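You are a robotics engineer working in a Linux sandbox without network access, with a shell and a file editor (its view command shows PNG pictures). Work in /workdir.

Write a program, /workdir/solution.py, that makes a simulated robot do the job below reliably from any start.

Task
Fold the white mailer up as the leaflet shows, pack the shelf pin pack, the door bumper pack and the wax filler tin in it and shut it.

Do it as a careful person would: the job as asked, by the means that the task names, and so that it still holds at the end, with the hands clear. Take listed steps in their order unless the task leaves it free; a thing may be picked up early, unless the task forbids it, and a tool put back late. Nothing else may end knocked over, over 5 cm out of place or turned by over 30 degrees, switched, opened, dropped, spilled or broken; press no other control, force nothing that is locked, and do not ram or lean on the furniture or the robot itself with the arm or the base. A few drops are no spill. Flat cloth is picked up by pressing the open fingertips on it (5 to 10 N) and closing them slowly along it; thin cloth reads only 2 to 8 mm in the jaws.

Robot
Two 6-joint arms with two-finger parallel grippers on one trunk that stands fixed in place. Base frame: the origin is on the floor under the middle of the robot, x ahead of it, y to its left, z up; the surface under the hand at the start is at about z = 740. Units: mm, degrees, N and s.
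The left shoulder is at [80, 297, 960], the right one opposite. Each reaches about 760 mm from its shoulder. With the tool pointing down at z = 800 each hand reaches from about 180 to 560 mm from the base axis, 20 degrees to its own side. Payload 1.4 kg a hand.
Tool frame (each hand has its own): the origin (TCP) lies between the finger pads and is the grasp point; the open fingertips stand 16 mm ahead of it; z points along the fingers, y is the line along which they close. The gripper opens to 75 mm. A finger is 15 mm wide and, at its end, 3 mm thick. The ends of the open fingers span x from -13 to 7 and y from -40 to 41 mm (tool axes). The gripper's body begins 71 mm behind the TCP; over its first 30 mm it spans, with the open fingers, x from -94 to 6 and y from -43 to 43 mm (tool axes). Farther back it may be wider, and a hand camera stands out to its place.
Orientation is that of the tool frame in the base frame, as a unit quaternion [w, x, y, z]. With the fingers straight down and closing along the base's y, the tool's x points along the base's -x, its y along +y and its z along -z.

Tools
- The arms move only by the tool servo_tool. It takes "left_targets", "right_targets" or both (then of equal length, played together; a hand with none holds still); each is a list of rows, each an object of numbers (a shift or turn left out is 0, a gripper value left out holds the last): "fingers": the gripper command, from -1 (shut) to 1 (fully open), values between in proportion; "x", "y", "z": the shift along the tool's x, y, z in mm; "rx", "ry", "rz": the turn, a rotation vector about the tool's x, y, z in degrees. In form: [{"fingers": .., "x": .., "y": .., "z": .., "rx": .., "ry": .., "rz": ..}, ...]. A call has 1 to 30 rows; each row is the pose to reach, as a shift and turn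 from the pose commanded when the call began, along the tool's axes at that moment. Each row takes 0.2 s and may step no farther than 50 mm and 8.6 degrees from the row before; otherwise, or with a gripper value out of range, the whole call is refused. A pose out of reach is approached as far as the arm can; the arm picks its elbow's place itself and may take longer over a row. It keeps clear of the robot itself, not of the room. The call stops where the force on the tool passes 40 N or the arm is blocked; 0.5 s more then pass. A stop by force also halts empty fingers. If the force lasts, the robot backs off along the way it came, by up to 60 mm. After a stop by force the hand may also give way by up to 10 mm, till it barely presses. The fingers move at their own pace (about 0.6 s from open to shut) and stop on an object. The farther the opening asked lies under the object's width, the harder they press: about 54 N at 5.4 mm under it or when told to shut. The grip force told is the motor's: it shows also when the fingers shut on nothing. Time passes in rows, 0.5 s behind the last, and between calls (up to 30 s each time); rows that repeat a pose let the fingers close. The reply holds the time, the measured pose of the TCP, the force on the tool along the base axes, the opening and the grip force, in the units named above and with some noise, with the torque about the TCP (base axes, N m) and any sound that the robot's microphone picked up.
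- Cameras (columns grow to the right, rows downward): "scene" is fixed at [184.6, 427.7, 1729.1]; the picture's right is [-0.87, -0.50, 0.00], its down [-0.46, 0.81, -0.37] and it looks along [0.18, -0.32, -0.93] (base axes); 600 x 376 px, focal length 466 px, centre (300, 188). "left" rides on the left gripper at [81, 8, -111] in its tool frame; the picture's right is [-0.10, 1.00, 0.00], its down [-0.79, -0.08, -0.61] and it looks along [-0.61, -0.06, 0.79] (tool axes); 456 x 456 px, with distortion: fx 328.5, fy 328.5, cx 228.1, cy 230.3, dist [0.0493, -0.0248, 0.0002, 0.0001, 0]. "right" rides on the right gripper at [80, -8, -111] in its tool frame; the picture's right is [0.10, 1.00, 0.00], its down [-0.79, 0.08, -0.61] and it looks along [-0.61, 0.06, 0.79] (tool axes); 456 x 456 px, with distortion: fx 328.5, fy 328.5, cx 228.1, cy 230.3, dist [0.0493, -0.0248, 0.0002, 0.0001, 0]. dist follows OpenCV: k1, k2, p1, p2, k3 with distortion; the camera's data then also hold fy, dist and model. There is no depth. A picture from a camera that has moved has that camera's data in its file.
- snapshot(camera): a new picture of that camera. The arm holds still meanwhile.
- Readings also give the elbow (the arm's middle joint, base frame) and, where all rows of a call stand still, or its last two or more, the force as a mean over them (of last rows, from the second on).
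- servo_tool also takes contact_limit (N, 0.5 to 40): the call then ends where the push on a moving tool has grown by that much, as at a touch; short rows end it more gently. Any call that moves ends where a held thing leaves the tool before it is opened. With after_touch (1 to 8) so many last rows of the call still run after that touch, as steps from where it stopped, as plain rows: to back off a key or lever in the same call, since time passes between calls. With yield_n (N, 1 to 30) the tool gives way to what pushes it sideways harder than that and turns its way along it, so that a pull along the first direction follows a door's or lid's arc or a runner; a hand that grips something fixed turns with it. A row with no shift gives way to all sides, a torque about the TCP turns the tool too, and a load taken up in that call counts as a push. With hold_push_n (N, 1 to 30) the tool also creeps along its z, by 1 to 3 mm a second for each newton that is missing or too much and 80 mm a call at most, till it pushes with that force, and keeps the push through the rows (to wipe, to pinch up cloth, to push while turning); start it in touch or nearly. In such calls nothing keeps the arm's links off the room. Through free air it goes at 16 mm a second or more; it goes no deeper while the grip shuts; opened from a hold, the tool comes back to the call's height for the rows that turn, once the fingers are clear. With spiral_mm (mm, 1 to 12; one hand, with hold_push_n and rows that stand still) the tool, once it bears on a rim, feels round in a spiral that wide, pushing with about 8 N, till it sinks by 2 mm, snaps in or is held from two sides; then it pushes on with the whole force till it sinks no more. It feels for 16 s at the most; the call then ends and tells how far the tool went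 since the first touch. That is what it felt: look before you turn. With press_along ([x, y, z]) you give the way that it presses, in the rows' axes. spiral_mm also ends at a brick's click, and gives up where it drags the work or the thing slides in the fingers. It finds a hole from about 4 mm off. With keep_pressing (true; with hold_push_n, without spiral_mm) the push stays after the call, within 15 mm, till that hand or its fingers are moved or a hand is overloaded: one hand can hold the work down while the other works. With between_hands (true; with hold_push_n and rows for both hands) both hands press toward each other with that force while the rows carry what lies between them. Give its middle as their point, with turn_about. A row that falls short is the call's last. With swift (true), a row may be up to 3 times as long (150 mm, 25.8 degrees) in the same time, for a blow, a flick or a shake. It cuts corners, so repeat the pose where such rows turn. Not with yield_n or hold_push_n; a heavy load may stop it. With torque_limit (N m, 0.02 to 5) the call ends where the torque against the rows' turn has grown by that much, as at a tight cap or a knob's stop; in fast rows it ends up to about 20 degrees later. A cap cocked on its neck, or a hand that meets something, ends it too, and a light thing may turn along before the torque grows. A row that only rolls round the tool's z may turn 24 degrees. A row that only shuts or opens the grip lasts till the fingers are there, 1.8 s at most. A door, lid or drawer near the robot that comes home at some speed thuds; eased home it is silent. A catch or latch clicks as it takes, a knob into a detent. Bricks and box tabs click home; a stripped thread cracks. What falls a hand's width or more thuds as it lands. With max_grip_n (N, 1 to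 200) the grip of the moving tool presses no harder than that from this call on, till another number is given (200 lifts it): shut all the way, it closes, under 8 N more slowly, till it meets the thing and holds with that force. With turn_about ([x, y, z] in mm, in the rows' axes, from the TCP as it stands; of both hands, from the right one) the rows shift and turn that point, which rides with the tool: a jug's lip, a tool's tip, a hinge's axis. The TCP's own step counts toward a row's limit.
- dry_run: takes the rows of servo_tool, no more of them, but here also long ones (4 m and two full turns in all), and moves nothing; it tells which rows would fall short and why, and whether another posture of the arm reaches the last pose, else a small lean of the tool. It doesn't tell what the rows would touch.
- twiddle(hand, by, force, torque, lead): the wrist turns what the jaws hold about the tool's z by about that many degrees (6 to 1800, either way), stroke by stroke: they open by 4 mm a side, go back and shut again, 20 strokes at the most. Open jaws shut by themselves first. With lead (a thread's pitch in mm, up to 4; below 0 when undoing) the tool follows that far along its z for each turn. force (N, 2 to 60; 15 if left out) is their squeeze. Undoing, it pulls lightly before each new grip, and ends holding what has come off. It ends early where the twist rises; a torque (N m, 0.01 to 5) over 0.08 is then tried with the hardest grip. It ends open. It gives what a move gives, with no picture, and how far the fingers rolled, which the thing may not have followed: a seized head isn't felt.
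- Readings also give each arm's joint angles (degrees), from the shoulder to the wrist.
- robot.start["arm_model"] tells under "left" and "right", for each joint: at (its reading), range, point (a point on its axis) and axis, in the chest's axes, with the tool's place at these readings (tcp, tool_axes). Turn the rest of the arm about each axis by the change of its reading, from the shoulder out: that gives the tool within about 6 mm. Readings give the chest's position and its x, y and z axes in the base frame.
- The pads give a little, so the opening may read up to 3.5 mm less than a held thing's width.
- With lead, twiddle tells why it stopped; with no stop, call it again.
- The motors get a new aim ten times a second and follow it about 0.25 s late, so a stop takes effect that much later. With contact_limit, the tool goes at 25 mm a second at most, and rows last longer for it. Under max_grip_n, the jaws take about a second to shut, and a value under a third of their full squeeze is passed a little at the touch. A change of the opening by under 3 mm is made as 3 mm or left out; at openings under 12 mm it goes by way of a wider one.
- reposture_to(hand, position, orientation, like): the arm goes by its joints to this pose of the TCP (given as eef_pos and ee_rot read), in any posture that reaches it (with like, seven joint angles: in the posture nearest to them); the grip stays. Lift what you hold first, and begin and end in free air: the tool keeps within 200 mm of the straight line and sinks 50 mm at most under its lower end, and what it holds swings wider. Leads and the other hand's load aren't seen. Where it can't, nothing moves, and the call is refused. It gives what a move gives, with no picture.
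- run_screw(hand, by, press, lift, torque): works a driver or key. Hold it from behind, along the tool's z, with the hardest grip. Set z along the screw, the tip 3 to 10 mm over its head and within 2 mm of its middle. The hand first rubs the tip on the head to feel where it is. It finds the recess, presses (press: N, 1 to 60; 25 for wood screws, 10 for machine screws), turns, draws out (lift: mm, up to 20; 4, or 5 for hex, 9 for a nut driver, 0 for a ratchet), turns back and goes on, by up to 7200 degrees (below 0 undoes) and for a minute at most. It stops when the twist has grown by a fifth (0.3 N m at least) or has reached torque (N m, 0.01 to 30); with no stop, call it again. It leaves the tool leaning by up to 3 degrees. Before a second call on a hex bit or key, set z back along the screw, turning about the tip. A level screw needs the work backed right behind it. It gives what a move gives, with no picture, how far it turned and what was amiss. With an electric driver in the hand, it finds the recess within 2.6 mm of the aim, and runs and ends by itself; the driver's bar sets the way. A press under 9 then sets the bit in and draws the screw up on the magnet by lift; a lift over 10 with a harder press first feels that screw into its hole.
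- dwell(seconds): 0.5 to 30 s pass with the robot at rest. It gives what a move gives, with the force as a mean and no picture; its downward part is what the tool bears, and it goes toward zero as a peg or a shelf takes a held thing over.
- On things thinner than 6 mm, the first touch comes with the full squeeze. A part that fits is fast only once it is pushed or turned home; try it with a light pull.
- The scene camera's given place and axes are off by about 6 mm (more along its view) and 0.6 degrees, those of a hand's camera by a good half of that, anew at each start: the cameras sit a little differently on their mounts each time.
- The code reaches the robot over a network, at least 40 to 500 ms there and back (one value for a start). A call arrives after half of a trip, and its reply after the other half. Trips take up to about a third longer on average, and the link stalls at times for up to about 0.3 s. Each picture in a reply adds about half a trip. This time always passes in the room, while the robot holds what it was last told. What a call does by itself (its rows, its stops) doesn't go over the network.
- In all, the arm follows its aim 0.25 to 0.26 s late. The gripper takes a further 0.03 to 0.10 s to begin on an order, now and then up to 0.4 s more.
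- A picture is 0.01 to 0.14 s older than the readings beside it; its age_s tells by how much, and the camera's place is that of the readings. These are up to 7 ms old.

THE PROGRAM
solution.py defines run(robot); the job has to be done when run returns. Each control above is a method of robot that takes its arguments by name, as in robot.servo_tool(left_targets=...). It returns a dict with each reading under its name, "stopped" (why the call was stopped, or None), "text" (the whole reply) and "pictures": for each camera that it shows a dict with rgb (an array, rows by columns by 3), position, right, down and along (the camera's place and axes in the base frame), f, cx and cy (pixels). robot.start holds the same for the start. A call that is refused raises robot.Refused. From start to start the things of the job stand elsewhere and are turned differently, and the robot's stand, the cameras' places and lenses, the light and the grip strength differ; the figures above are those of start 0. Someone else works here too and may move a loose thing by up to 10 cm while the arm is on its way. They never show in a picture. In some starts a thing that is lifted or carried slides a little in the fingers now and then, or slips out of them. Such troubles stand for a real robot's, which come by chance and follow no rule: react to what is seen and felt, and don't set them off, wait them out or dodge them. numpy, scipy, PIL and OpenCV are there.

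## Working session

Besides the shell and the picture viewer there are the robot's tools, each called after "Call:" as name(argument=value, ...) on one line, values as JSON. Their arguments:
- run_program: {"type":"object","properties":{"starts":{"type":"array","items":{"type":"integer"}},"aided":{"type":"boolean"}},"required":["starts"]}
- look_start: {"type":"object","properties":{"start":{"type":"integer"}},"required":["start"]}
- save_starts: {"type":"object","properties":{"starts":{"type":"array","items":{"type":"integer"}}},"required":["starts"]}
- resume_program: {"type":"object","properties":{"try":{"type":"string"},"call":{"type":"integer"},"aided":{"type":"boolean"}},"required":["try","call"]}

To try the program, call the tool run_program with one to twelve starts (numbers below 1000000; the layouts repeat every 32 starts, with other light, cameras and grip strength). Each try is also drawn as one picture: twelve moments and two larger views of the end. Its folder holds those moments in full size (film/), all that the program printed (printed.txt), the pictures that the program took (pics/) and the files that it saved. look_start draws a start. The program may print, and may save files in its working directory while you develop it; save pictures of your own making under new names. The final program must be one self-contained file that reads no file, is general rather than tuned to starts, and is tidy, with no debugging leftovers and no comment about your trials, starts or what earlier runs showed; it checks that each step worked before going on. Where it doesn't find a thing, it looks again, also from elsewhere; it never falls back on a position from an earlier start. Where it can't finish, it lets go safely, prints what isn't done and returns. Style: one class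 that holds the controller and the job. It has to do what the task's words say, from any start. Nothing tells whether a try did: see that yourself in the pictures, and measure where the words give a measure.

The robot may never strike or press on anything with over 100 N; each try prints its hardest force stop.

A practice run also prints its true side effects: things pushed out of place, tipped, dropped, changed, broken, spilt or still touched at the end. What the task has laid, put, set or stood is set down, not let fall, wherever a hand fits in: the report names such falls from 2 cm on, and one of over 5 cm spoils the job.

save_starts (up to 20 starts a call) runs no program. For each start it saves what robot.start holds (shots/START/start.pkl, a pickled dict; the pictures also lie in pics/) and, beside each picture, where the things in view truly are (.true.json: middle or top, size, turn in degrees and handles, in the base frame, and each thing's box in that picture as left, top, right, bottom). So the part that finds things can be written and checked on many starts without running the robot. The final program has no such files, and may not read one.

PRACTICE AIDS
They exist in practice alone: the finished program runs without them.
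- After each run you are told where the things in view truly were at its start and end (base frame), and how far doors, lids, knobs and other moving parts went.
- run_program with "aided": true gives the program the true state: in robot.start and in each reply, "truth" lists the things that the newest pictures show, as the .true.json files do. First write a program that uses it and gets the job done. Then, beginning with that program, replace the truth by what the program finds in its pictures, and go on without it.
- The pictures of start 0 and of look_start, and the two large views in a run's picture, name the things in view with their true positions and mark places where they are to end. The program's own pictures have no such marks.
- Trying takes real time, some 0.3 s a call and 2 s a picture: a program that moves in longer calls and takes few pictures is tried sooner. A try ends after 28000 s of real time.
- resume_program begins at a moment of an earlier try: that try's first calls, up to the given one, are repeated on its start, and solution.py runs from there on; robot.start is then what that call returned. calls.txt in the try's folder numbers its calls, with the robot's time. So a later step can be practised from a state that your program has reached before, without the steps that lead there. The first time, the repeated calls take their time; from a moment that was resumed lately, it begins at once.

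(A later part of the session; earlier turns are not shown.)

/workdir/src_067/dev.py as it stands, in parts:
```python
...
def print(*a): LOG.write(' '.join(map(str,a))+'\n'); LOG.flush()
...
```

Call:
run_program(starts=[217,218,219,220,221,222,223,224,225,226,227,228], aided=true)

```text
start 217: the program ran to its end; ended at 1328 s after 723 calls; force stops 0; side effects: none; picture: runs/068_start217/film.png
truly, at the start (base frame, mm): white mailer middle [471.0, 123.0, 741.0], turned -71.0 degrees; shelf pin pack middle [579.0, -210.0, 749.0], turned -154.0 degrees; white mailer inside top [475.0, 125.0, 743.0], turned -71.0 degrees; door bumper pack middle [691.0, -38.0, 748.0], turned 128.0 degrees; wax filler tin middle [398.0, -149.0, 749.0], turned -76.0 degrees; white mailer left front ear middle [346.0, 205.0, 741.0], turned to -0.0 degrees (shut 90.0, open 0.0); white mailer front wall middle [383.0, 93.0, 741.0], turned to 0.0 degrees (shut 90.0, open 0.0); white mailer right front ear middle [421.0, -18.0, 741.0], turned to -0.0 degrees (shut 90.0, open 0.0); white mailer left outer wall middle [431.0, 243.0, 741.0], turned to 0.0 degrees (shut 90.0, open 0.0); white mailer left wall top middle [419.0, 277.0, 741.0], turned to 0.0 degrees (shut 90.0, open 0.0); white mailer left inner wall middle [408.0, 310.0, 741.0], turned to 0.0 degrees (shut 90.0, open 0.0); white mailer right inner wall middle [535.0, -63.0, 741.0], turned to 0.0 degrees (shut 90.0, open 0.0); white mailer right wall top middle [523.0, -30.0, 741.0], turned to 0.0 degrees (shut 90.0, open 0.0); white mailer right outer wall middle [512.0, 4.0, 741.0], turned to 0.0 degrees (shut 90.0, open 0.0); black liner middle [550.0, -285.0, 747.0], turned 0.0 degrees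; blue square tile middle [435.0, -400.0, 745.0], turned -90.0 degrees
truly, at the end (base frame, mm): spin cap middle [420.0, -495.0, 755.0], turned 0.0 degrees; spin cap middle [420.0, -561.0, 755.0], turned 0.0 degrees; blue square tile middle [435.0, -400.0, 745.0], turned -90.0 degrees; yellow square tile middle [513.0, -400.0, 745.0], turned -90.0 degrees; teal oblong tile middle [445.0, -785.0, 745.0], turned 0.0 degrees
truly, parts that move: white mailer left front ear turns from 90 (shut) to 0 (open) degrees: -0 at the start, -37.5 to 153.8 on the way, 89.6 at the end; white mailer front wall turns from 90 (shut) to 0 (open) degrees: 0 at the start, 0 to 150.7 on the way, 89.3 at the end; white mailer right front ear turns from 90 (shut) to 0 (open) degrees: -0 at the start, -37.5 to 152.5 on the way, 89.6 at the end; white mailer left outer wall turns from 90 (shut) to 0 (open) degrees: 0 at the start, -2 to 90.5 on the way, 89.7 at the end; white mailer left wall top turns from 90 (shut) to 0 (open) degrees: 0 at the start, -0.3 to 81.4 on the way, 78.5 at the end; white mailer left inner wall turns from 90 (shut) to 0 (open) degrees: 0 at the start, 0 to 136.2 on the way, 100.8 at the end; white mailer right inner wall turns from 90 (shut) to 0 (open) degrees: 0 at the start, 0 to 140 on the way, 101 at the end; white mailer right wall top turns from 90 (shut) to 0 (open) degrees: 0 at the start, -0.2 to 81.1 on the way, 78.3 at the end

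start 218: the program ran to its end; ended at 1071 s after 623 calls; force stops 0; side effects: none; picture: runs/068_start218/film.png
truly, at the start (base frame, mm): white mailer middle [433.0, 180.0, 741.0], turned -92.0 degrees; shelf pin pack middle [597.0, -18.0, 749.0], turned -126.0 degrees; white mailer inside top [437.0, 180.0, 743.0], turned -92.0 degrees; door bumper pack middle [563.0, -112.0, 748.0], turned 72.0 degrees; wax filler tin middle [439.0, -119.0, 749.0], turned -65.0 degrees; white mailer front wall middle [340.0, 183.0, 741.0], turned to 0.0 degrees (shut 90.0, open 0.0); white mailer left front ear middle [344.0, 300.0, 741.0], turned to -0.0 degrees (shut 90.0, open 0.0); white mailer right front ear middle [337.0, 66.0, 741.0], turned to -0.0 degrees (shut 90.0, open 0.0); white mailer left outer wall middle [437.0, 306.0, 741.0], turned to 0.0 degrees (shut 90.0, open 0.0); white mailer right inner wall middle [427.0, -17.0, 741.0], turned to 0.0 degrees (shut 90.0, open 0.0); white mailer right outer wall middle [429.0, 54.0, 741.0], turned to 0.0 degrees (shut 90.0, open 0.0); white mailer right wall top middle [428.0, 18.0, 741.0], turned to 0.0 degrees (shut 90.0, open 0.0); white mailer left wall top middle [438.0, 342.0, 741.0], turned to 0.0 degrees (shut 90.0, open 0.0); white mailer back wall middle [527.0, 177.0, 741.0], turned to -0.0 degrees (shut 90.0, open 0.0); white mailer left inner wall middle [439.0, 377.0, 741.0], turned to 0.0 degrees (shut 90.0, open 0.0); white mailer left back ear middle [530.0, 295.0, 741.0], turned to 0.0 degrees (shut 90.0, open 0.0)
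truly, at the end (base frame, mm): spin cap middle [420.0, -461.0, 755.0], turned 0.0 degrees; spin cap middle [420.0, -395.0, 755.0], turned 0.0 degrees; blue square tile middle [435.0, -300.0, 745.0], turned -90.0 degrees; teal oblong tile middle [445.0, -685.0, 745.0], turned 0.0 degrees; yellow square tile middle [513.0, -300.0, 745.0], turned -90.0 degrees; white oblong tile middle [445.0, -763.0, 745.0], turned 0.0 degrees
truly, parts that move: white mailer front wall turns from 90 (shut) to 0 (open) degrees: 0 at the start, 0 to 149.6 on the way, 89.2 at the end; white mailer left front ear turns from 90 (shut) to 0 (open) degrees: -0 at the start, -32.5 to 153.7 on the way, 89.5 at the end; white mailer right front ear turns from 90 (shut) to 0 (open) degrees: -0 at the start, -32.5 to 152.9 on the way, 89.6 at the end; white mailer left outer wall turns from 90 (shut) to 0 (open) degrees: 0 at the start, -2.2 to 90.5 on the way, 89.6 at the end; white mailer right inner wall turns from 90 (shut) to 0 (open) degrees: 0 at the start, 0 to 138.6 on the way, 100.6 at the end; white mailer right outer wall turns from 90 (shut) to 0 (open) degrees: 0 at the start, -3.7 to 90.4 on the way, 89.7 at the end; white mailer right wall top turns from 90 (shut) to 0 (open) degrees: 0 at the start, -0.2 to 81.6 on the way, 78.6 at the end; white mailer left wall top turns from 90 (shut) to 0 (open) degrees: 0 at the start, -0.3 to 87.5 on the way, 84.6 at the end

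start 219: the program ran to its end; ended at 1082 s after 595 calls; force stops 0; side effects: none; picture: runs/068_start219/film.png
truly, at the start (base frame, mm): white mailer middle [443.0, 181.0, 741.0], turned 18.0 degrees; shelf pin pack middle [458.0, -64.0, 749.0], turned 51.0 degrees; white mailer inside top [442.0, 184.0, 743.0], turned 18.0 degrees; door bumper pack middle [559.0, -52.0, 748.0], turned 41.0 degrees; wax filler tin middle [337.0, -95.0, 749.0], turned -14.0 degrees; black liner middle [450.0, -235.0, 747.0], turned 0.0 degrees; white mailer left outer wall middle [323.0, 141.0, 741.0], turned to -0.0 degrees (shut 90.0, open 0.0); white mailer left wall top middle [289.0, 129.0, 741.0], turned to 0.0 degrees (shut 90.0, open 0.0); white mailer left front ear middle [361.0, 56.0, 741.0], turned to -0.0 degrees (shut 90.0, open 0.0); white mailer left inner wall middle [256.0, 118.0, 741.0], turned to -0.0 degrees (shut 90.0, open 0.0); white mailer left back ear middle [302.0, 231.0, 741.0], turned to 0.0 degrees (shut 90.0, open 0.0); black liner middle [450.0, -280.0, 747.0], turned 0.0 degrees; blue square tile middle [335.0, -350.0, 745.0], turned -90.0 degrees; white mailer back wall middle [413.0, 270.0, 741.0], turned to -0.0 degrees (shut 90.0, open 0.0); white mailer left lid wing middle [283.0, 325.0, 741.0], turned to 0.0 degrees (shut 90.0, open 0.0); yellow square tile middle [413.0, -350.0, 745.0], turned -90.0 degrees
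truly, at the end (base frame, mm): spin cap middle [320.0, -511.0, 755.0], turned 0.0 degrees; spin cap middle [320.0, -445.0, 755.0], turned 0.0 degrees; blue square tile middle [335.0, -350.0, 745.0], turned -90.0 degrees; yellow square tile middle [413.0, -350.0, 745.0], turned -90.0 degrees; teal oblong tile middle [345.0, -735.0, 745.0], turned 0.0 degrees; setting board middle [505.0, -545.0, 766.0], turned -90.0 degrees; yellow square tile middle [491.0, -350.0, 745.0], turned -90.0 degrees; black liner middle [450.0, -280.0, 747.0], turned 0.0 degrees; white oblong tile middle [345.0, -813.0, 745.0], turned 0.0 degrees; black liner middle [450.0, -235.0, 747.0], turned 0.0 degrees; white oblong tile middle [473.0, -735.0, 745.0], turned 0.0 degrees
truly, parts that move: white mailer left outer wall turns from 90 (shut) to 0 (open) degrees: -0 at the start, -0.1 to 90.4 on the way, 89.6 at the end; white mailer left wall top turns from 90 (shut) to 0 (open) degrees: 0 at the start, -0.2 to 83.3 on the way, 80.1 at the end; white mailer left front ear turns from 90 (shut) to 0 (open) degrees: -0 at the start, -43.6 to 153.6 on the way, 89.6 at the end; white mailer left inner wall turns from 90 (shut) to 0 (open) degrees: -0 at the start, -0 to 139.6 on the way, 99.1 at the end; white mailer left back ear turns from 90 (shut) to 0 (open) degrees: 0 at the start, 0 to 153.5 on the way, 89.6 at the end; white mailer back wall turns from 90 (shut) to 0 (open) degrees: -0 at the start, -0.4 to 92.2 on the way, 91.2 at the end; white mailer left lid wing turns from 90 (shut) to 0 (open) degrees: 0 at the start, -0.5 to 150.5 on the way, 89.3 at the end; white mailer tuck flap turns from 90 (shut) to 0 (open) degrees: -0 at the start, -16.5 to 130.5 on the way, 88.5 at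 the end

start 220: the program ran to its end; ended at 1102 s after 591 calls; force stops 0; side effects: none; picture: runs/068_start220/film.png
truly, at the start (base frame, mm): white mailer middle [383.0, 93.0, 741.0], turned -84.0 degrees; shelf pin pack middle [497.0, -212.0, 749.0], turned 143.0 degrees; white mailer inside top [387.0, 93.0, 743.0], turned -84.0 degrees; door bumper pack middle [647.0, -149.0, 748.0], turned -135.0 degrees; wax filler tin middle [355.0, -234.0, 749.0], turned -4.0 degrees; white mailer front wall middle [290.0, 83.0, 741.0], turned to 0.0 degrees (shut 90.0, open 0.0); white mailer right front ear middle [304.0, -34.0, 741.0], turned to -0.0 degrees (shut 90.0, open 0.0); white mailer right outer wall middle [397.0, -32.0, 741.0], turned to 0.0 degrees (shut 90.0, open 0.0); white mailer left front ear middle [278.0, 200.0, 741.0], turned to -0.0 degrees (shut 90.0, open 0.0); white mailer left outer wall middle [369.0, 218.0, 741.0], turned to 0.0 degrees (shut 90.0, open 0.0); white mailer back wall middle [477.0, 103.0, 741.0], turned to -0.0 degrees (shut 90.0, open 0.0); white mailer right wall top middle [401.0, -68.0, 741.0], turned to 0.0 degrees (shut 90.0, open 0.0); white mailer left wall top middle [365.0, 254.0, 741.0], turned to 0.0 degrees (shut 90.0, open 0.0); white mailer right back ear middle [488.0, -14.0, 741.0], turned to 0.0 degrees (shut 90.0, open 0.0); white mailer left back ear middle [462.0, 220.0, 741.0], turned to 0.0 degrees (shut 90.0, open 0.0); white mailer right inner wall middle [405.0, -103.0, 741.0], turned to 0.0 degrees (shut 90.0, open 0.0)
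truly, at the end (base frame, mm): spin cap middle [320.0, -545.0, 755.0], turned 0.0 degrees; blue square tile middle [335.0, -450.0, 745.0], turned -90.0 degrees; spin cap middle [320.0, -611.0, 755.0], turned 0.0 degrees; yellow square tile middle [413.0, -450.0, 745.0], turned -90.0 degrees; black liner middle [450.0, -380.0, 747.0], turned 0.0 degrees; black liner middle [450.0, -335.0, 747.0], turned 0.0 degrees; yellow square tile middle [491.0, -450.0, 745.0], turned -90.0 degrees; setting board middle [505.0, -645.0, 766.0], turned -90.0 degrees; teal oblong tile middle [345.0, -835.0, 745.0], turned 0.0 degrees; blue square tile middle [569.0, -450.0, 745.0], turned -90.0 degrees
truly, parts that move: white mailer front wall turns from 90 (shut) to 0 (open) degrees: 0 at the start, 0 to 152.8 on the way, 89.2 at the end; white mailer right front ear turns from 90 (shut) to 0 (open) degrees: -0 at the start, -45.6 to 152.7 on the way, 89.6 at the end; white mailer right outer wall turns from 90 (shut) to 0 (open) degrees: 0 at the start, -3.5 to 90.4 on the way, 89.7 at the end; white mailer left front ear turns from 90 (shut) to 0 (open) degrees: -0 at the start, -45.6 to 154 on the way, 89.6 at the end; white mailer left outer wall turns from 90 (shut) to 0 (open) degrees: 0 at the start, -0.1 to 90.4 on the way, 89.7 at the end; white mailer back wall turns from 90 (shut) to 0 (open) degrees: -0 at the start, -0.4 to 91.2 on the way, 91.2 at the end; white mailer right wall top turns from 90 (shut) to 0 (open) degrees: 0 at the start, -0.3 to 83.3 on the way, 80.5 at the end; white mailer left wall top turns from 90 (shut) to 0 (open) degrees: 0 at the start, -0.4 to 82.5 on the way, 79.8 at the end

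start 221: the program ran to its end; ended at 1163 s after 665 calls; force stops 1, the hardest at 40 N; side effects: none; picture: runs/068_start221/film.png
truly, at the start (base frame, mm): white mailer middle [462.0, 302.0, 741.0], turned -123.0 degrees; shelf pin pack middle [681.0, -37.0, 749.0], turned -171.0 degrees; white mailer inside top [465.0, 300.0, 743.0], turned -123.0 degrees; door bumper pack middle [489.0, 47.0, 748.0], turned 53.0 degrees; wax filler tin middle [456.0, -56.0, 749.0], turned 19.0 degrees; spin cap middle [370.0, -411.0, 755.0], turned 0.0 degrees; white mailer right front ear middle [320.0, 253.0, 741.0], turned to -0.0 degrees (shut 90.0, open 0.0); spin cap middle [370.0, -345.0, 755.0], turned 0.0 degrees; white mailer right outer wall middle [393.0, 196.0, 741.0], turned to 0.0 degrees (shut 90.0, open 0.0); white mailer right wall top middle [374.0, 166.0, 741.0], turned to 0.0 degrees (shut 90.0, open 0.0); white mailer right inner wall middle [355.0, 136.0, 741.0], turned to 0.0 degrees (shut 90.0, open 0.0); white mailer front wall middle [383.0, 353.0, 741.0], turned to 0.0 degrees (shut 90.0, open 0.0); blue square tile middle [385.0, -250.0, 745.0], turned -90.0 degrees; white mailer right back ear middle [476.0, 153.0, 741.0], turned to 0.0 degrees (shut 90.0, open 0.0); yellow square tile middle [463.0, -250.0, 745.0], turned -90.0 degrees; white mailer back wall middle [541.0, 251.0, 741.0], turned to -0.0 degrees (shut 90.0, open 0.0)
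truly, at the end (base frame, mm): spin cap middle [370.0, -411.0, 755.0], turned 0.0 degrees; spin cap middle [370.0, -345.0, 755.0], turned 0.0 degrees; teal oblong tile middle [395.0, -635.0, 745.0], turned 0.0 degrees; white oblong tile middle [395.0, -713.0, 745.0], turned 0.0 degrees; blue square tile middle [385.0, -250.0, 745.0], turned -90.0 degrees; white oblong tile middle [523.0, -635.0, 745.0], turned 0.0 degrees; yellow square tile middle [463.0, -250.0, 745.0], turned -90.0 degrees; setting board middle [555.0, -445.0, 766.0], turned -90.0 degrees
truly, parts that move: white mailer right front ear turns from 90 (shut) to 0 (open) degrees: -0 at the start, -36.5 to 153.9 on the way, 89.6 at the end; white mailer right outer wall turns from 90 (shut) to 0 (open) degrees: 0 at the start, -5.5 to 90.4 on the way, 89.7 at the end; white mailer right wall top turns from 90 (shut) to 0 (open) degrees: 0 at the start, -0.4 to 80.9 on the way, 78.4 at the end; white mailer right inner wall turns from 90 (shut) to 0 (open) degrees: 0 at the start, -0.1 to 137.7 on the way, 100.9 at the end; white mailer front wall turns from 90 (shut) to 0 (open) degrees: 0 at the start, 0 to 150.5 on the way, 89.2 at the end; white mailer right back ear turns from 90 (shut) to 0 (open) degrees: 0 at the start, 0 to 153.9 on the way, 89.6 at the end; white mailer back wall turns from 90 (shut) to 0 (open) degrees: -0 at the start, -0.5 to 91.2 on the way, 91.2 at the end; white mailer left front ear turns from 90 (shut) to 0 (open) degrees: -0 at the start, -36.5 to 153.5 on the way, 89.6 at the end

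start 222: the program ran to its end; ended at 1127 s after 580 calls; force stops 0; side effects: none; picture: runs/068_start222/film.png
truly, at the start (base frame, mm): white mailer middle [321.0, 85.0, 741.0], turned -103.0 degrees; shelf pin pack middle [410.0, -210.0, 749.0], turned 120.0 degrees; white mailer inside top [325.0, 84.0, 743.0], turned -103.0 degrees; door bumper pack middle [581.0, -145.0, 748.0], turned 97.0 degrees; wax filler tin middle [260.0, -222.0, 749.0], turned 83.0 degrees; white mailer front wall middle [230.0, 105.0, 741.0], turned to 0.0 degrees (shut 90.0, open 0.0); white mailer right front ear middle [204.0, -9.0, 741.0], turned to -0.0 degrees (shut 90.0, open 0.0); white mailer right outer wall middle [293.0, -38.0, 741.0], turned to 0.0 degrees (shut 90.0, open 0.0); black liner middle [400.0, -285.0, 747.0], turned 0.0 degrees; white mailer right wall top middle [285.0, -73.0, 741.0], turned to 0.0 degrees (shut 90.0, open 0.0); white mailer back wall middle [413.0, 64.0, 741.0], turned to -0.0 degrees (shut 90.0, open 0.0); white mailer left front ear middle [257.0, 220.0, 741.0], turned to -0.0 degrees (shut 90.0, open 0.0); black liner middle [400.0, -330.0, 747.0], turned 0.0 degrees; white mailer right back ear middle [385.0, -51.0, 741.0], turned to 0.0 degrees (shut 90.0, open 0.0); white mailer left outer wall middle [349.0, 207.0, 741.0], turned to 0.0 degrees (shut 90.0, open 0.0); white mailer right inner wall middle [277.0, -108.0, 741.0], turned to 0.0 degrees (shut 90.0, open 0.0)
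truly, at the end (base frame, mm): spin cap middle [270.0, -495.0, 755.0], turned 0.0 degrees; spin cap middle [270.0, -561.0, 755.0], turned 0.0 degrees; blue square tile middle [285.0, -400.0, 745.0], turned -90.0 degrees; yellow square tile middle [363.0, -400.0, 745.0], turned -90.0 degrees; black liner middle [400.0, -330.0, 747.0], turned 0.0 degrees; yellow square tile middle [441.0, -400.0, 745.0], turned -90.0 degrees; setting board middle [455.0, -595.0, 766.0], turned -90.0 degrees; black liner middle [400.0, -285.0, 747.0], turned 0.0 degrees; teal oblong tile middle [295.0, -785.0, 745.0], turned 0.0 degrees; blue square tile middle [519.0, -400.0, 745.0], turned -90.0 degrees; white oblong tile middle [423.0, -785.0, 745.0], turned 0.0 degrees; white oblong tile middle [295.0, -863.0, 745.0], turned 0.0 degrees
truly, parts that move: white mailer front wall turns from 90 (shut) to 0 (open) degrees: 0 at the start, -0.1 to 151.1 on the way, 89.2 at the end; white mailer right front ear turns from 90 (shut) to 0 (open) degrees: -0 at the start, -37 to 153.5 on the way, 89.5 at the end; white mailer right outer wall turns from 90 (shut) to 0 (open) degrees: 0 at the start, -1.9 to 90.4 on the way, 89.6 at the end; white mailer right wall top turns from 90 (shut) to 0 (open) degrees: 0 at the start, -0.2 to 86.1 on the way, 83.1 at the end; white mailer back wall turns from 90 (shut) to 0 (open) degrees: -0 at the start, -0.4 to 91.4 on the way, 90.9 at the end; white mailer left front ear turns from 90 (shut) to 0 (open) degrees: -0 at the start, -37 to 153.2 on the way, 89.5 at the end; white mailer right back ear turns from 90 (shut) to 0 (open) degrees: 0 at the start, 0 to 154.6 on the way, 89.6 at the end; white mailer left outer wall turns from 90 (shut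) to 0 (open) degrees: 0 at the start, -0.1 to 90.5 on the way, 89.6 at the end

start 223: the program ran to its end; ended at 1124 s after 588 calls; force stops 0; side effects: none; picture: runs/068_start223/film.png
truly, at the start (base frame, mm): white mailer middle [365.0, 203.0, 741.0], turned -77.0 degrees; shelf pin pack middle [431.0, -122.0, 749.0], turned 3.0 degrees; white mailer inside top [369.0, 204.0, 743.0], turned -77.0 degrees; door bumper pack middle [585.0, -14.0, 748.0], turned -33.0 degrees; wax filler tin middle [311.0, -108.0, 749.0], turned -83.0 degrees; white mailer front wall middle [274.0, 182.0, 741.0], turned to 0.0 degrees (shut 90.0, open 0.0); spin cap middle [320.0, -461.0, 755.0], turned 0.0 degrees; spin cap middle [320.0, -395.0, 755.0], turned 0.0 degrees; white mailer left front ear middle [249.0, 297.0, 741.0], turned to -0.0 degrees (shut 90.0, open 0.0); white mailer left outer wall middle [337.0, 326.0, 741.0], turned to 0.0 degrees (shut 90.0, open 0.0); white mailer left wall top middle [329.0, 361.0, 741.0], turned to 0.0 degrees (shut 90.0, open 0.0); white mailer back wall middle [457.0, 224.0, 741.0], turned to -0.0 degrees (shut 90.0, open 0.0); white mailer left back ear middle [430.0, 338.0, 741.0], turned to 0.0 degrees (shut 90.0, open 0.0); blue square tile middle [335.0, -300.0, 745.0], turned -90.0 degrees; white mailer right front ear middle [301.0, 68.0, 741.0], turned to -0.0 degrees (shut 90.0, open 0.0); white mailer right outer wall middle [393.0, 80.0, 741.0], turned to 0.0 degrees (shut 90.0, open 0.0)
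truly, at the end (base frame, mm): spin cap middle [320.0, -461.0, 755.0], turned 0.0 degrees; spin cap middle [320.0, -395.0, 755.0], turned 0.0 degrees; blue square tile middle [335.0, -300.0, 745.0], turned -90.0 degrees; teal oblong tile middle [345.0, -685.0, 745.0], turned 0.0 degrees; yellow square tile middle [413.0, -300.0, 745.0], turned -90.0 degrees; white oblong tile middle [345.0, -763.0, 745.0], turned 0.0 degrees; setting board middle [505.0, -495.0, 766.0], turned -90.0 degrees; yellow square tile middle [491.0, -300.0, 745.0], turned -90.0 degrees; black liner middle [450.0, -230.0, 747.0], turned 0.0 degrees
truly, parts that move: white mailer front wall turns from 90 (shut) to 0 (open) degrees: 0 at the start, 0 to 151.3 on the way, 89.3 at the end; white mailer left front ear turns from 90 (shut) to 0 (open) degrees: -0 at the start, -39.7 to 153 on the way, 89.6 at the end; white mailer left outer wall turns from 90 (shut) to 0 (open) degrees: 0 at the start, -0.1 to 90.5 on the way, 89.7 at the end; white mailer left wall top turns from 90 (shut) to 0 (open) degrees: 0 at the start, -0.4 to 81.3 on the way, 78.4 at the end; white mailer back wall turns from 90 (shut) to 0 (open) degrees: -0 at the start, -0.4 to 91.2 on the way, 91 at the end; white mailer left back ear turns from 90 (shut) to 0 (open) degrees: 0 at the start, 0 to 153.5 on the way, 89.6 at the end; white mailer right front ear turns from 90 (shut) to 0 (open) degrees: -0 at the start, -39.7 to 153.4 on the way, 89.6 at the end; white mailer right outer wall turns from 90 (shut) to 0 (open) degrees: 0 at the start, -2.1 to 90.5 on the way, 89.7 at the end

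start 224: the program ran to its end; ended at 1161 s after 611 calls; force stops 0; side effects: none; picture: runs/068_start224/film.png
truly, at the start (base frame, mm): white mailer middle [386.0, 249.0, 741.0], turned -96.0 degrees; shelf pin pack middle [338.0, -136.0, 749.0], turned 88.0 degrees; white mailer inside top [390.0, 249.0, 743.0], turned -96.0 degrees; door bumper pack middle [306.0, 1.0, 748.0], turned -98.0 degrees; wax filler tin middle [428.0, -44.0, 749.0], turned 5.0 degrees; white mailer right inner wall middle [365.0, 53.0, 741.0], turned to 0.0 degrees (shut 90.0, open 0.0); white mailer right wall top middle [369.0, 88.0, 741.0], turned to 0.0 degrees (shut 90.0, open 0.0); white mailer right front ear middle [281.0, 142.0, 741.0], turned to -0.0 degrees (shut 90.0, open 0.0); white mailer right outer wall middle [373.0, 124.0, 741.0], turned to 0.0 degrees (shut 90.0, open 0.0); white mailer front wall middle [293.0, 259.0, 741.0], turned to 0.0 degrees (shut 90.0, open 0.0); black liner middle [400.0, -185.0, 747.0], turned 0.0 degrees; black liner middle [400.0, -230.0, 747.0], turned 0.0 degrees; white mailer left front ear middle [306.0, 376.0, 741.0], turned to -0.0 degrees (shut 90.0, open 0.0); white mailer left outer wall middle [399.0, 375.0, 741.0], turned to 0.0 degrees (shut 90.0, open 0.0); white mailer right back ear middle [466.0, 123.0, 741.0], turned to 0.0 degrees (shut 90.0, open 0.0); white mailer back wall middle [479.0, 240.0, 741.0], turned to -0.0 degrees (shut 90.0, open 0.0)
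truly, at the end (base frame, mm): spin cap middle [270.0, -461.0, 755.0], turned 0.0 degrees; spin cap middle [270.0, -395.0, 755.0], turned 0.0 degrees; teal oblong tile middle [295.0, -685.0, 745.0], turned 0.0 degrees; blue square tile middle [285.0, -300.0, 745.0], turned -90.0 degrees; yellow square tile middle [363.0, -300.0, 745.0], turned -90.0 degrees; setting board middle [455.0, -495.0, 766.0], turned -90.0 degrees; white oblong tile middle [295.0, -763.0, 745.0], turned 0.0 degrees; white oblong tile middle [423.0, -685.0, 745.0], turned 0.0 degrees; yellow square tile middle [441.0, -300.0, 745.0], turned -90.0 degrees; black liner middle [400.0, -230.0, 747.0], turned 0.0 degrees; black liner middle [400.0, -185.0, 747.0], turned 0.0 degrees; blue square tile middle [519.0, -300.0, 745.0], turned -90.0 degrees
truly, parts that move: white mailer right inner wall turns from 90 (shut) to 0 (open) degrees: 0 at the start, 0 to 140.4 on the way, 101.1 at the end; white mailer right wall top turns from 90 (shut) to 0 (open) degrees: 0 at the start, -0.3 to 80.6 on the way, 78.2 at the end; white mailer right front ear turns from 90 (shut) to 0 (open) degrees: -0 at the start, -39.8 to 153.3 on the way, 89.6 at the end; white mailer right outer wall turns from 90 (shut) to 0 (open) degrees: 0 at the start, -3 to 90.4 on the way, 89.7 at the end; white mailer front wall turns from 90 (shut) to 0 (open) degrees: 0 at the start, 0 to 151.3 on the way, 89.3 at the end; white mailer left front ear turns from 90 (shut) to 0 (open) degrees: -0 at the start, -39.8 to 153.5 on the way, 89.6 at the end; white mailer left outer wall turns from 90 (shut) to 0 (open) degrees: 0 at the start, -0.1 to 90.4 on the way, 89.7 at the end; white mailer right back ear turns from 90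 (shut) to 0 (open) degrees: 0 at the start, 0 to 154.6 on the way, 89.6 at the end

start 225: the program ran to its end; ended at 1184 s after 609 calls; force stops 0; side effects: none; picture: runs/068_start225/film.png
truly, at the start (base frame, mm): white mailer middle [377.0, 117.0, 741.0], turned -64.0 degrees; shelf pin pack middle [639.0, -49.0, 749.0], turned -152.0 degrees; white mailer inside top [381.0, 118.0, 743.0], turned -64.0 degrees; door bumper pack middle [555.0, -133.0, 748.0], turned 21.0 degrees; wax filler tin middle [351.0, -133.0, 749.0], turned 63.0 degrees; black liner middle [450.0, -235.0, 747.0], turned 0.0 degrees; black liner middle [450.0, -280.0, 747.0], turned 0.0 degrees; white mailer right front ear middle [346.0, -30.0, 741.0], turned to -0.0 degrees (shut 90.0, open 0.0); white mailer front wall middle [293.0, 75.0, 741.0], turned to 0.0 degrees (shut 90.0, open 0.0); white mailer right inner wall middle [464.0, -61.0, 741.0], turned to 0.0 degrees (shut 90.0, open 0.0); white mailer left front ear middle [243.0, 181.0, 741.0], turned to -0.0 degrees (shut 90.0, open 0.0); white mailer left outer wall middle [322.0, 230.0, 741.0], turned to 0.0 degrees (shut 90.0, open 0.0); blue square tile middle [335.0, -350.0, 745.0], turned -90.0 degrees; white mailer right wall top middle [448.0, -29.0, 741.0], turned to 0.0 degrees (shut 90.0, open 0.0); yellow square tile middle [413.0, -350.0, 745.0], turned -90.0 degrees; white mailer left wall top middle [306.0, 262.0, 741.0], turned to 0.0 degrees (shut 90.0, open 0.0)
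truly, at the end (base frame, mm): spin cap middle [320.0, -511.0, 755.0], turned 0.0 degrees; spin cap middle [320.0, -445.0, 755.0], turned 0.0 degrees; blue square tile middle [335.0, -350.0, 745.0], turned -90.0 degrees; yellow square tile middle [413.0, -350.0, 745.0], turned -90.0 degrees; teal oblong tile middle [345.0, -735.0, 745.0], turned 0.0 degrees; setting board middle [505.0, -545.0, 766.0], turned -90.0 degrees; yellow square tile middle [491.0, -350.0, 745.0], turned -90.0 degrees; black liner middle [450.0, -280.0, 747.0], turned 0.0 degrees; white oblong tile middle [345.0, -813.0, 745.0], turned 0.0 degrees; black liner middle [450.0, -235.0, 747.0], turned 0.0 degrees; white oblong tile middle [473.0, -735.0, 745.0], turned 0.0 degrees
truly, parts that move: white mailer right front ear turns from 90 (shut) to 0 (open) degrees: -0 at the start, -40.9 to 153.2 on the way, 89.6 at the end; white mailer front wall turns from 90 (shut) to 0 (open) degrees: 0 at the start, 0 to 151.6 on the way, 89.3 at the end; white mailer right inner wall turns from 90 (shut) to 0 (open) degrees: 0 at the start, 0 to 137.4 on the way, 101.2 at the end; white mailer left front ear turns from 90 (shut) to 0 (open) degrees: -0 at the start, -40.9 to 153.5 on the way, 89.6 at the end; white mailer left outer wall turns from 90 (shut) to 0 (open) degrees: 0 at the start, -0.1 to 90.5 on the way, 89.6 at the end; white mailer right wall top turns from 90 (shut) to 0 (open) degrees: 0 at the start, -0.3 to 81.1 on the way, 78.1 at the end; white mailer left wall top turns from 90 (shut) to 0 (open) degrees: 0 at the start, -0.5 to 84.5 on the way, 81.1 at the end; white mailer left inner wall turns from 90 (shut) to 0 (open) degrees: 0 at the start, 0 to 137.1 on the way, 98.2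 at the end

start 226: the program ran to its end; ended at 1286 s after 589 calls; force stops 0; side effects: none; picture: runs/068_start226/film.png
truly, at the start (base frame, mm): white mailer middle [385.0, 131.0, 741.0], turned -88.0 degrees; shelf pin pack middle [647.0, -148.0, 749.0], turned -142.0 degrees; white mailer inside top [389.0, 132.0, 743.0], turned -88.0 degrees; door bumper pack middle [521.0, -132.0, 748.0], turned -54.0 degrees; wax filler tin middle [406.0, -170.0, 749.0], turned -44.0 degrees; spin cap middle [320.0, -511.0, 755.0], turned 0.0 degrees; spin cap middle [320.0, -445.0, 755.0], turned 0.0 degrees; white mailer front wall middle [291.0, 127.0, 741.0], turned to 0.0 degrees (shut 90.0, open 0.0); white mailer left outer wall middle [379.0, 257.0, 741.0], turned to 0.0 degrees (shut 90.0, open 0.0); white mailer left front ear middle [287.0, 245.0, 741.0], turned to -0.0 degrees (shut 90.0, open 0.0); white mailer left wall top middle [378.0, 293.0, 741.0], turned to 0.0 degrees (shut 90.0, open 0.0); white mailer back wall middle [479.0, 135.0, 741.0], turned to -0.0 degrees (shut 90.0, open 0.0); white mailer left back ear middle [472.0, 253.0, 741.0], turned to 0.0 degrees (shut 90.0, open 0.0); white mailer left inner wall middle [376.0, 328.0, 741.0], turned to 0.0 degrees (shut 90.0, open 0.0); setting board middle [505.0, -545.0, 766.0], turned -90.0 degrees; white mailer right outer wall middle [390.0, 5.0, 741.0], turned to 0.0 degrees (shut 90.0, open 0.0)
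truly, at the end (base frame, mm): spin cap middle [320.0, -511.0, 755.0], turned 0.0 degrees; spin cap middle [320.0, -445.0, 755.0], turned 0.0 degrees; blue square tile middle [335.0, -350.0, 745.0], turned -90.0 degrees; yellow square tile middle [413.0, -350.0, 745.0], turned -90.0 degrees; teal oblong tile middle [345.0, -735.0, 745.0], turned 0.0 degrees; setting board middle [505.0, -545.0, 766.0], turned -90.0 degrees; black liner middle [450.0, -280.0, 747.0], turned 0.0 degrees; yellow square tile middle [491.0, -350.0, 745.0], turned -90.0 degrees; black liner middle [450.0, -235.0, 747.0], turned 0.0 degrees; white oblong tile middle [345.0, -813.0, 745.0], turned 0.0 degrees
truly, parts that move: white mailer front wall turns from 90 (shut) to 0 (open) degrees: 0 at the start, 0 to 151.8 on the way, 89.3 at the end; white mailer left outer wall turns from 90 (shut) to 0 (open) degrees: 0 at the start, -0.2 to 90.4 on the way, 89.7 at the end; white mailer left front ear turns from 90 (shut) to 0 (open) degrees: -0 at the start, -41.7 to 154.1 on the way, 89.6 at the end; white mailer left wall top turns from 90 (shut) to 0 (open) degrees: 0 at the start, -0.4 to 80.9 on the way, 77.7 at the end; white mailer back wall turns from 90 (shut) to 0 (open) degrees: -0 at the start, -0.4 to 91.3 on the way, 91.2 at the end; white mailer left back ear turns from 90 (shut) to 0 (open) degrees: 0 at the start, 0 to 153.6 on the way, 89.6 at the end; white mailer left inner wall turns from 90 (shut) to 0 (open) degrees: 0 at the start, 0 to 138.8 on the way, 101.5 at the end; white mailer right outer wall turns from 90 (shut) to 0 (open) degrees: 0 at the start, -2.6 to 90.4 on the way, 89.6 at the end

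start 227: the program ran to its end; ended at 1070 s after 628 calls; force stops 0; side effects: none; picture: runs/068_start227/film.png
truly, at the start (base frame, mm): white mailer middle [333.0, 212.0, 741.0], turned -89.0 degrees; shelf pin pack middle [434.0, -118.0, 749.0], turned -75.0 degrees; white mailer inside top [337.0, 212.0, 743.0], turned -89.0 degrees; door bumper pack middle [235.0, -15.0, 748.0], turned 176.0 degrees; wax filler tin middle [268.0, -110.0, 749.0], turned -49.0 degrees; spin cap middle [270.0, -395.0, 755.0], turned 0.0 degrees; spin cap middle [270.0, -461.0, 755.0], turned 0.0 degrees; white mailer front wall middle [239.0, 211.0, 741.0], turned to 0.0 degrees (shut 90.0, open 0.0); white mailer left outer wall middle [332.0, 338.0, 741.0], turned to 0.0 degrees (shut 90.0, open 0.0); blue square tile middle [285.0, -300.0, 745.0], turned -90.0 degrees; white mailer left front ear middle [239.0, 329.0, 741.0], turned to -0.0 degrees (shut 90.0, open 0.0); white mailer left wall top middle [331.0, 374.0, 741.0], turned to 0.0 degrees (shut 90.0, open 0.0); yellow square tile middle [363.0, -300.0, 745.0], turned -90.0 degrees; white mailer back wall middle [427.0, 213.0, 741.0], turned to -0.0 degrees (shut 90.0, open 0.0); white mailer left back ear middle [425.0, 330.0, 741.0], turned to 0.0 degrees (shut 90.0, open 0.0); setting board middle [455.0, -495.0, 766.0], turned -90.0 degrees
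truly, at the end (base frame, mm): spin cap middle [270.0, -461.0, 755.0], turned 0.0 degrees; spin cap middle [270.0, -395.0, 755.0], turned 0.0 degrees; blue square tile middle [285.0, -300.0, 745.0], turned -90.0 degrees; teal oblong tile middle [295.0, -685.0, 745.0], turned 0.0 degrees; yellow square tile middle [363.0, -300.0, 745.0], turned -90.0 degrees; setting board middle [455.0, -495.0, 766.0], turned -90.0 degrees; white oblong tile middle [295.0, -763.0, 745.0], turned 0.0 degrees; yellow square tile middle [441.0, -300.0, 745.0], turned -90.0 degrees; white oblong tile middle [423.0, -685.0, 745.0], turned 0.0 degrees; black liner middle [400.0, -230.0, 747.0], turned 0.0 degrees; black liner middle [400.0, -185.0, 747.0], turned 0.0 degrees; blue square tile middle [519.0, -300.0, 745.0], turned -90.0 degrees
truly, parts that move: white mailer front wall turns from 90 (shut) to 0 (open) degrees: 0 at the start, 0 to 151 on the way, 89.2 at the end; white mailer left outer wall turns from 90 (shut) to 0 (open) degrees: 0 at the start, -0.1 to 90.4 on the way, 89.7 at the end; white mailer left front ear turns from 90 (shut) to 0 (open) degrees: -0 at the start, -38.7 to 153.5 on the way, 89.6 at the end; white mailer left wall top turns from 90 (shut) to 0 (open) degrees: 0 at the start, -0.3 to 82 on the way, 79.2 at the end; white mailer back wall turns from 90 (shut) to 0 (open) degrees: -0 at the start, -0.3 to 91.2 on the way, 91.2 at the end; white mailer left back ear turns from 90 (shut) to 0 (open) degrees: 0 at the start, 0 to 153.5 on the way, 89.6 at the end; white mailer left inner wall turns from 90 (shut) to 0 (open) degrees: 0 at the start, 0 to 137.8 on the way, 100 at the end; white mailer right front ear turns from 90 (shut) to 0 (open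) degrees: -0 at the start, -38.7 to 153.2 on the way, 89.6 at the end

start 228: the program ran to its end; ended at 1208 s after 657 calls; force stops 0; side effects: none; picture: runs/068_start228/film.png
truly, at the start (base frame, mm): white mailer middle [451.0, 244.0, 741.0], turned -112.0 degrees; shelf pin pack middle [502.0, -16.0, 749.0], turned 177.0 degrees; white mailer inside top [454.0, 243.0, 743.0], turned -112.0 degrees; door bumper pack middle [634.0, -28.0, 748.0], turned -87.0 degrees; wax filler tin middle [381.0, -123.0, 749.0], turned 161.0 degrees; spin cap middle [370.0, -461.0, 755.0], turned 0.0 degrees; spin cap middle [370.0, -395.0, 755.0], turned 0.0 degrees; blue square tile middle [385.0, -300.0, 745.0], turned -90.0 degrees; white mailer right front ear middle [321.0, 171.0, 741.0], turned to -0.0 degrees (shut 90.0, open 0.0); setting board middle [555.0, -495.0, 766.0], turned -90.0 degrees; yellow square tile middle [463.0, -300.0, 745.0], turned -90.0 degrees; white mailer front wall middle [364.0, 280.0, 741.0], turned to 0.0 degrees (shut 90.0, open 0.0); white mailer right outer wall middle [403.0, 128.0, 741.0], turned to 0.0 degrees (shut 90.0, open 0.0); white mailer right wall top middle [390.0, 95.0, 741.0], turned to 0.0 degrees (shut 90.0, open 0.0); teal oblong tile middle [395.0, -685.0, 745.0], turned 0.0 degrees; white mailer right inner wall middle [376.0, 62.0, 741.0], turned to 0.0 degrees (shut 90.0, open 0.0)
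truly, at the end (base frame, mm): spin cap middle [370.0, -461.0, 755.0], turned 0.0 degrees; spin cap middle [370.0, -395.0, 755.0], turned 0.0 degrees; teal oblong tile middle [395.0, -685.0, 745.0], turned 0.0 degrees; blue square tile middle [385.0, -300.0, 745.0], turned -90.0 degrees; white oblong tile middle [395.0, -763.0, 745.0], turned 0.0 degrees; yellow square tile middle [463.0, -300.0, 745.0], turned -90.0 degrees; setting board middle [555.0, -495.0, 766.0], turned -90.0 degrees; white oblong tile middle [523.0, -685.0, 745.0], turned 0.0 degrees
truly, parts that move: white mailer right front ear turns from 90 (shut) to 0 (open) degrees: -0 at the start, -40.1 to 153.2 on the way, 89.6 at the end; white mailer front wall turns from 90 (shut) to 0 (open) degrees: 0 at the start, 0 to 151.3 on the way, 89.3 at the end; white mailer right outer wall turns from 90 (shut) to 0 (open) degrees: 0 at the start, -1.6 to 90.5 on the way, 89.7 at the end; white mailer right wall top turns from 90 (shut) to 0 (open) degrees: 0 at the start, -0.2 to 83.4 on the way, 80.5 at the end; white mailer right inner wall turns from 90 (shut) to 0 (open) degrees: 0 at the start, 0 to 137.8 on the way, 98.8 at the end; white mailer left front ear turns from 90 (shut) to 0 (open) degrees: -0 at the start, -40.1 to 153.5 on the way, 89.6 at the end; white mailer left outer wall turns from 90 (shut) to 0 (open) degrees: 0 at the start, -0.1 to 90.5 on the way, 89.7 at the end; white mailer left wall top turns from 90 (shut) to 0 (open) degrees: 0 at the start, -0.4 to 82.4 on the way, 79.3 at the end
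```

```bash
cd /workdir && for n in $(seq 217 228); do f=runs/068_start$n/log.txt; echo "#$n $(grep -c '== end' $f) $(grep -E 'TROUBLE|!! [a-zA-Z]' $f | grep -v 'click' | cut -c1-150 | tr '\n' '|')"; grep "items" $f | tail -1 | cut -c1-160; done; cat > endpic.py <<'E'
# endpic.py RUN starts... : last film frames, cropped
import sys,glob,cv2,numpy as np
ims=[]
for n in sys.argv[2:]:
    im=cv2.imread(f'/workdir/runs/{sys.argv[1]}_start{n}/film.png')[600:1000,0:640].copy() if False else cv2.imread(sorted(glob.glob(f'/workdir/runs/{sys.argv[1]}_start{n}/film/*'))[-1])
    ims.append((n,im))
print(sorted(glob.glob(f'/workdir/runs/{sys.argv[1]}_start{n}/film/*'))[-4:],im.shape)
E
python3 endpic.py 068 217
```

```text
#217 1   [364] !! stopped in row 7 (left hand): the held thing left the tool; the comman |  [371] !! stopped in row 5 (left hand): the held thing left the tool; the comman |  [374] !! stopped in row 3 (left hand): the held thing left the tool; the comman |  [400] !! stopped in row 6 (right hand): the held thing left the tool; the comma |  [407] !! stopped in row 5 (right hand): the held thing left the tool; the comma |  [501] TROUBLE the shelf pin pack does not get into the mailer @ pack:1696 step_pack:1703|
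   items shel [-42.   7.  12.] -180 t0 door [ 29. -19.  11.] -91 t0 wax  [37. 25. 12.] -14 t0
#218 1   [358] !! stopped in row 6 (left hand): the held thing left the tool; the comman |  [361] !! stopped in row 1 (left hand): the held thing left the tool; the comman |  [387] !! stopped in row 7 (right hand): the held thing left the tool; the comma |  [394] !! stopped in row 3 (right hand): the held thing left the tool; the comma |  [604] !! stopped in row 18 (left hand): the held thing left the tool; the comma |
   items shel [-43.   7.  12.] -1 t0 door [ 28. -18.  11.] -91 t0 wax  [34. 34. 12.] 0 t0
#219 1   [57] !! stopped in row 10 (right hand): the arm was blocked (hand on something |  [69] !! stopped in row 5 (right hand): the arm was blocked (hand on something  |  [349] !! stopped in row 7 (left hand): the held thing left the tool; the comman |  [356] !! stopped in row 6 (left hand): the held thing left the tool; the comman |  [358] !! stopped in row 6 (left hand): the held thing left the tool; the comman |  [392] !! stopped in row 2 (right hand): the held thing left the tool; the comma |
   items shel [-44.  12.  12.] -180 t0 door [ 25. -17.  11.] -89 t0 wax  [32. 33. 12.] 30 t0
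#220 1   [342] !! stopped in row 7 (left hand): the held thing left the tool; the comman |  [343] !! stopped in row 2 (left hand): the held thing left the tool; the comman |  [350] !! stopped in row 5 (left hand): the held thing left the tool; the comman |  [352] !! stopped in row 4 (left hand): the held thing left the tool; the comman |  [378] !! stopped in row 7 (right hand): the held thing left the tool; the comma |  [386] !! stopped in row 6 (right hand): the held thing left the tool; the comma |  [572] !! stopped in row 18 (left hand): the held thing left the tool; the comma |
   items shel [-35.   4.  12.] -180 t0 door [ 30. -16.  11.] 90 t0 wax  [34. 32. 12.] 71 t0
#221 1   [105] !! stopped in row 6 (right hand): the force on the tool passed its limit  |  [416] !! stopped in row 7 (left hand): the held thing left the tool; the comman |  [449] !! stopped in row 7 (right hand): the held thing left the tool; the comma |  [646] !! stopped in row 18 (left hand): the held thing left the tool; the comma |
   items shel [-41.   2.  12.] -180 t0 door [ 25. -18.  11.] -91 t0 wax  [37. 32. 12.] 122 t0
#222 1   [347] !! stopped in row 7 (left hand): the held thing left the tool; the comman |  [354] !! stopped in row 2 (left hand): the held thing left the tool; the comman |  [388] !! stopped in row 6 (right hand): the held thing left the tool; the comma |
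   items shel [-40.   4.  12.] -180 t0 door [ 29. -20.  11.] -89 t0 wax  [37. 30. 12.] 92 t0
#223 1   [364] !! stopped in row 3 (left hand): the held thing left the tool; the comman |  [366] !! stopped in row 6 (left hand): the held thing left the tool; the comman |  [399] !! stopped in row 6 (right hand): the held thing left the tool; the comma |  [401] !! stopped in row 6 (right hand): the held thing left the tool; the comma |
   items shel [-40.  10.  12.] -1 t0 door [ 29. -15.  11.] 89 t0 wax  [36. 37. 12.] -31 t0
#224 1   [379] !! stopped in row 7 (left hand): the held thing left the tool; the comman |  [388] !! stopped in row 3 (left hand): the held thing left the tool; the comman |  [414] !! stopped in row 7 (right hand): the held thing left the tool; the comma |  [592] !! stopped in row 18 (left hand): the held thing left the tool; the comma |
   items shel [-51.   7.  12.] -179 t0 door [ 22. -19.  11.] 92 t0 wax  [30. 29. 12.] 61 t0
#225 1   [382] !! stopped in row 6 (left hand): the held thing left the tool; the comman |  [416] !! stopped in row 3 (right hand): the held thing left the tool; the comma |  [418] !! stopped in row 4 (right hand): the held thing left the tool; the comma |  [589] !! stopped in row 18 (left hand): the held thing left the tool; the comma |  [597] !! stopped in row 2 (left hand): the held thing left the tool; the comman |
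   items shel [-44.   3.  12.] -180 t0 door [ 26. -14.  11.] -90 t0 wax  [36. 35. 12.] 143 t0
#226 1   [342] !! stopped in row 3 (left hand): the held thing left the tool; the comman |  [343] !! stopped in row 4 (left hand): the held thing left the tool; the comman |  [370] !! stopped in row 7 (right hand): the held thing left the tool; the comma |  [379] !! stopped in row 1 (right hand): the held thing left the tool; the comma |  [570] !! stopped in row 18 (left hand): the held thing left the tool; the comma |
   items shel [-37.   7.  12.] 179 t0 door [ 27. -17.  11.] 89 t0 wax  [35. 35. 12.] 25 t0
#227 1   [337] !! stopped in row 7 (left hand): the held thing left the tool; the comman |  [344] !! stopped in row 4 (left hand): the held thing left the tool; the comman |  [345] !! stopped in row 1 (left hand): the held thing left the tool; the comman |  [347] !! stopped in row 4 (left hand): the held thing left the tool; the comman |  [373] !! stopped in row 7 (right hand): the held thing left the tool; the comma |  [380] !! stopped in row 6 (right hand): the held thing left the tool; the comma |  [557] TROUBLE the lid does not follow the hand @ follow:1823 lower_lid:1834 step_lid:1855|  [609] !! stopped in row 19 (left hand): the held thing left the tool; the comma |
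   items shel [-49.   6.  12.] 0 t0 door [ 26. -12.  11.] -90 t0 wax  [37. 34. 12.] -22 t0
#228 1   [394] !! stopped in row 7 (left hand): the held thing left the tool; the comman |  [395] !! stopped in row 1 (left hand): the held thing left the tool; the comman |  [402] !! stopped in row 4 (left hand): the held thing left the tool; the comman |  [404] !! stopped in row 4 (left hand): the held thing left the tool; the comman |  [431] !! stopped in row 7 (right hand): the held thing left the tool; the comma |  [439] !! stopped in row 5 (right hand): the held thing left the tool; the comma |
   items shel [-47.  16.  12.] -180 t0 door [ 27. -14.  11.] 90 t0 wax  [36. 35. 12.] -138 t0
['/workdir/runs/068_start217/film/08_1145s.png', '/workdir/runs/068_start217/film/09_1201s.png', '/workdir/runs/068_start217/film/10_1250s.png', '/workdir/runs/068_start217/film/11_1328s.png'] (400, 640, 3)
```

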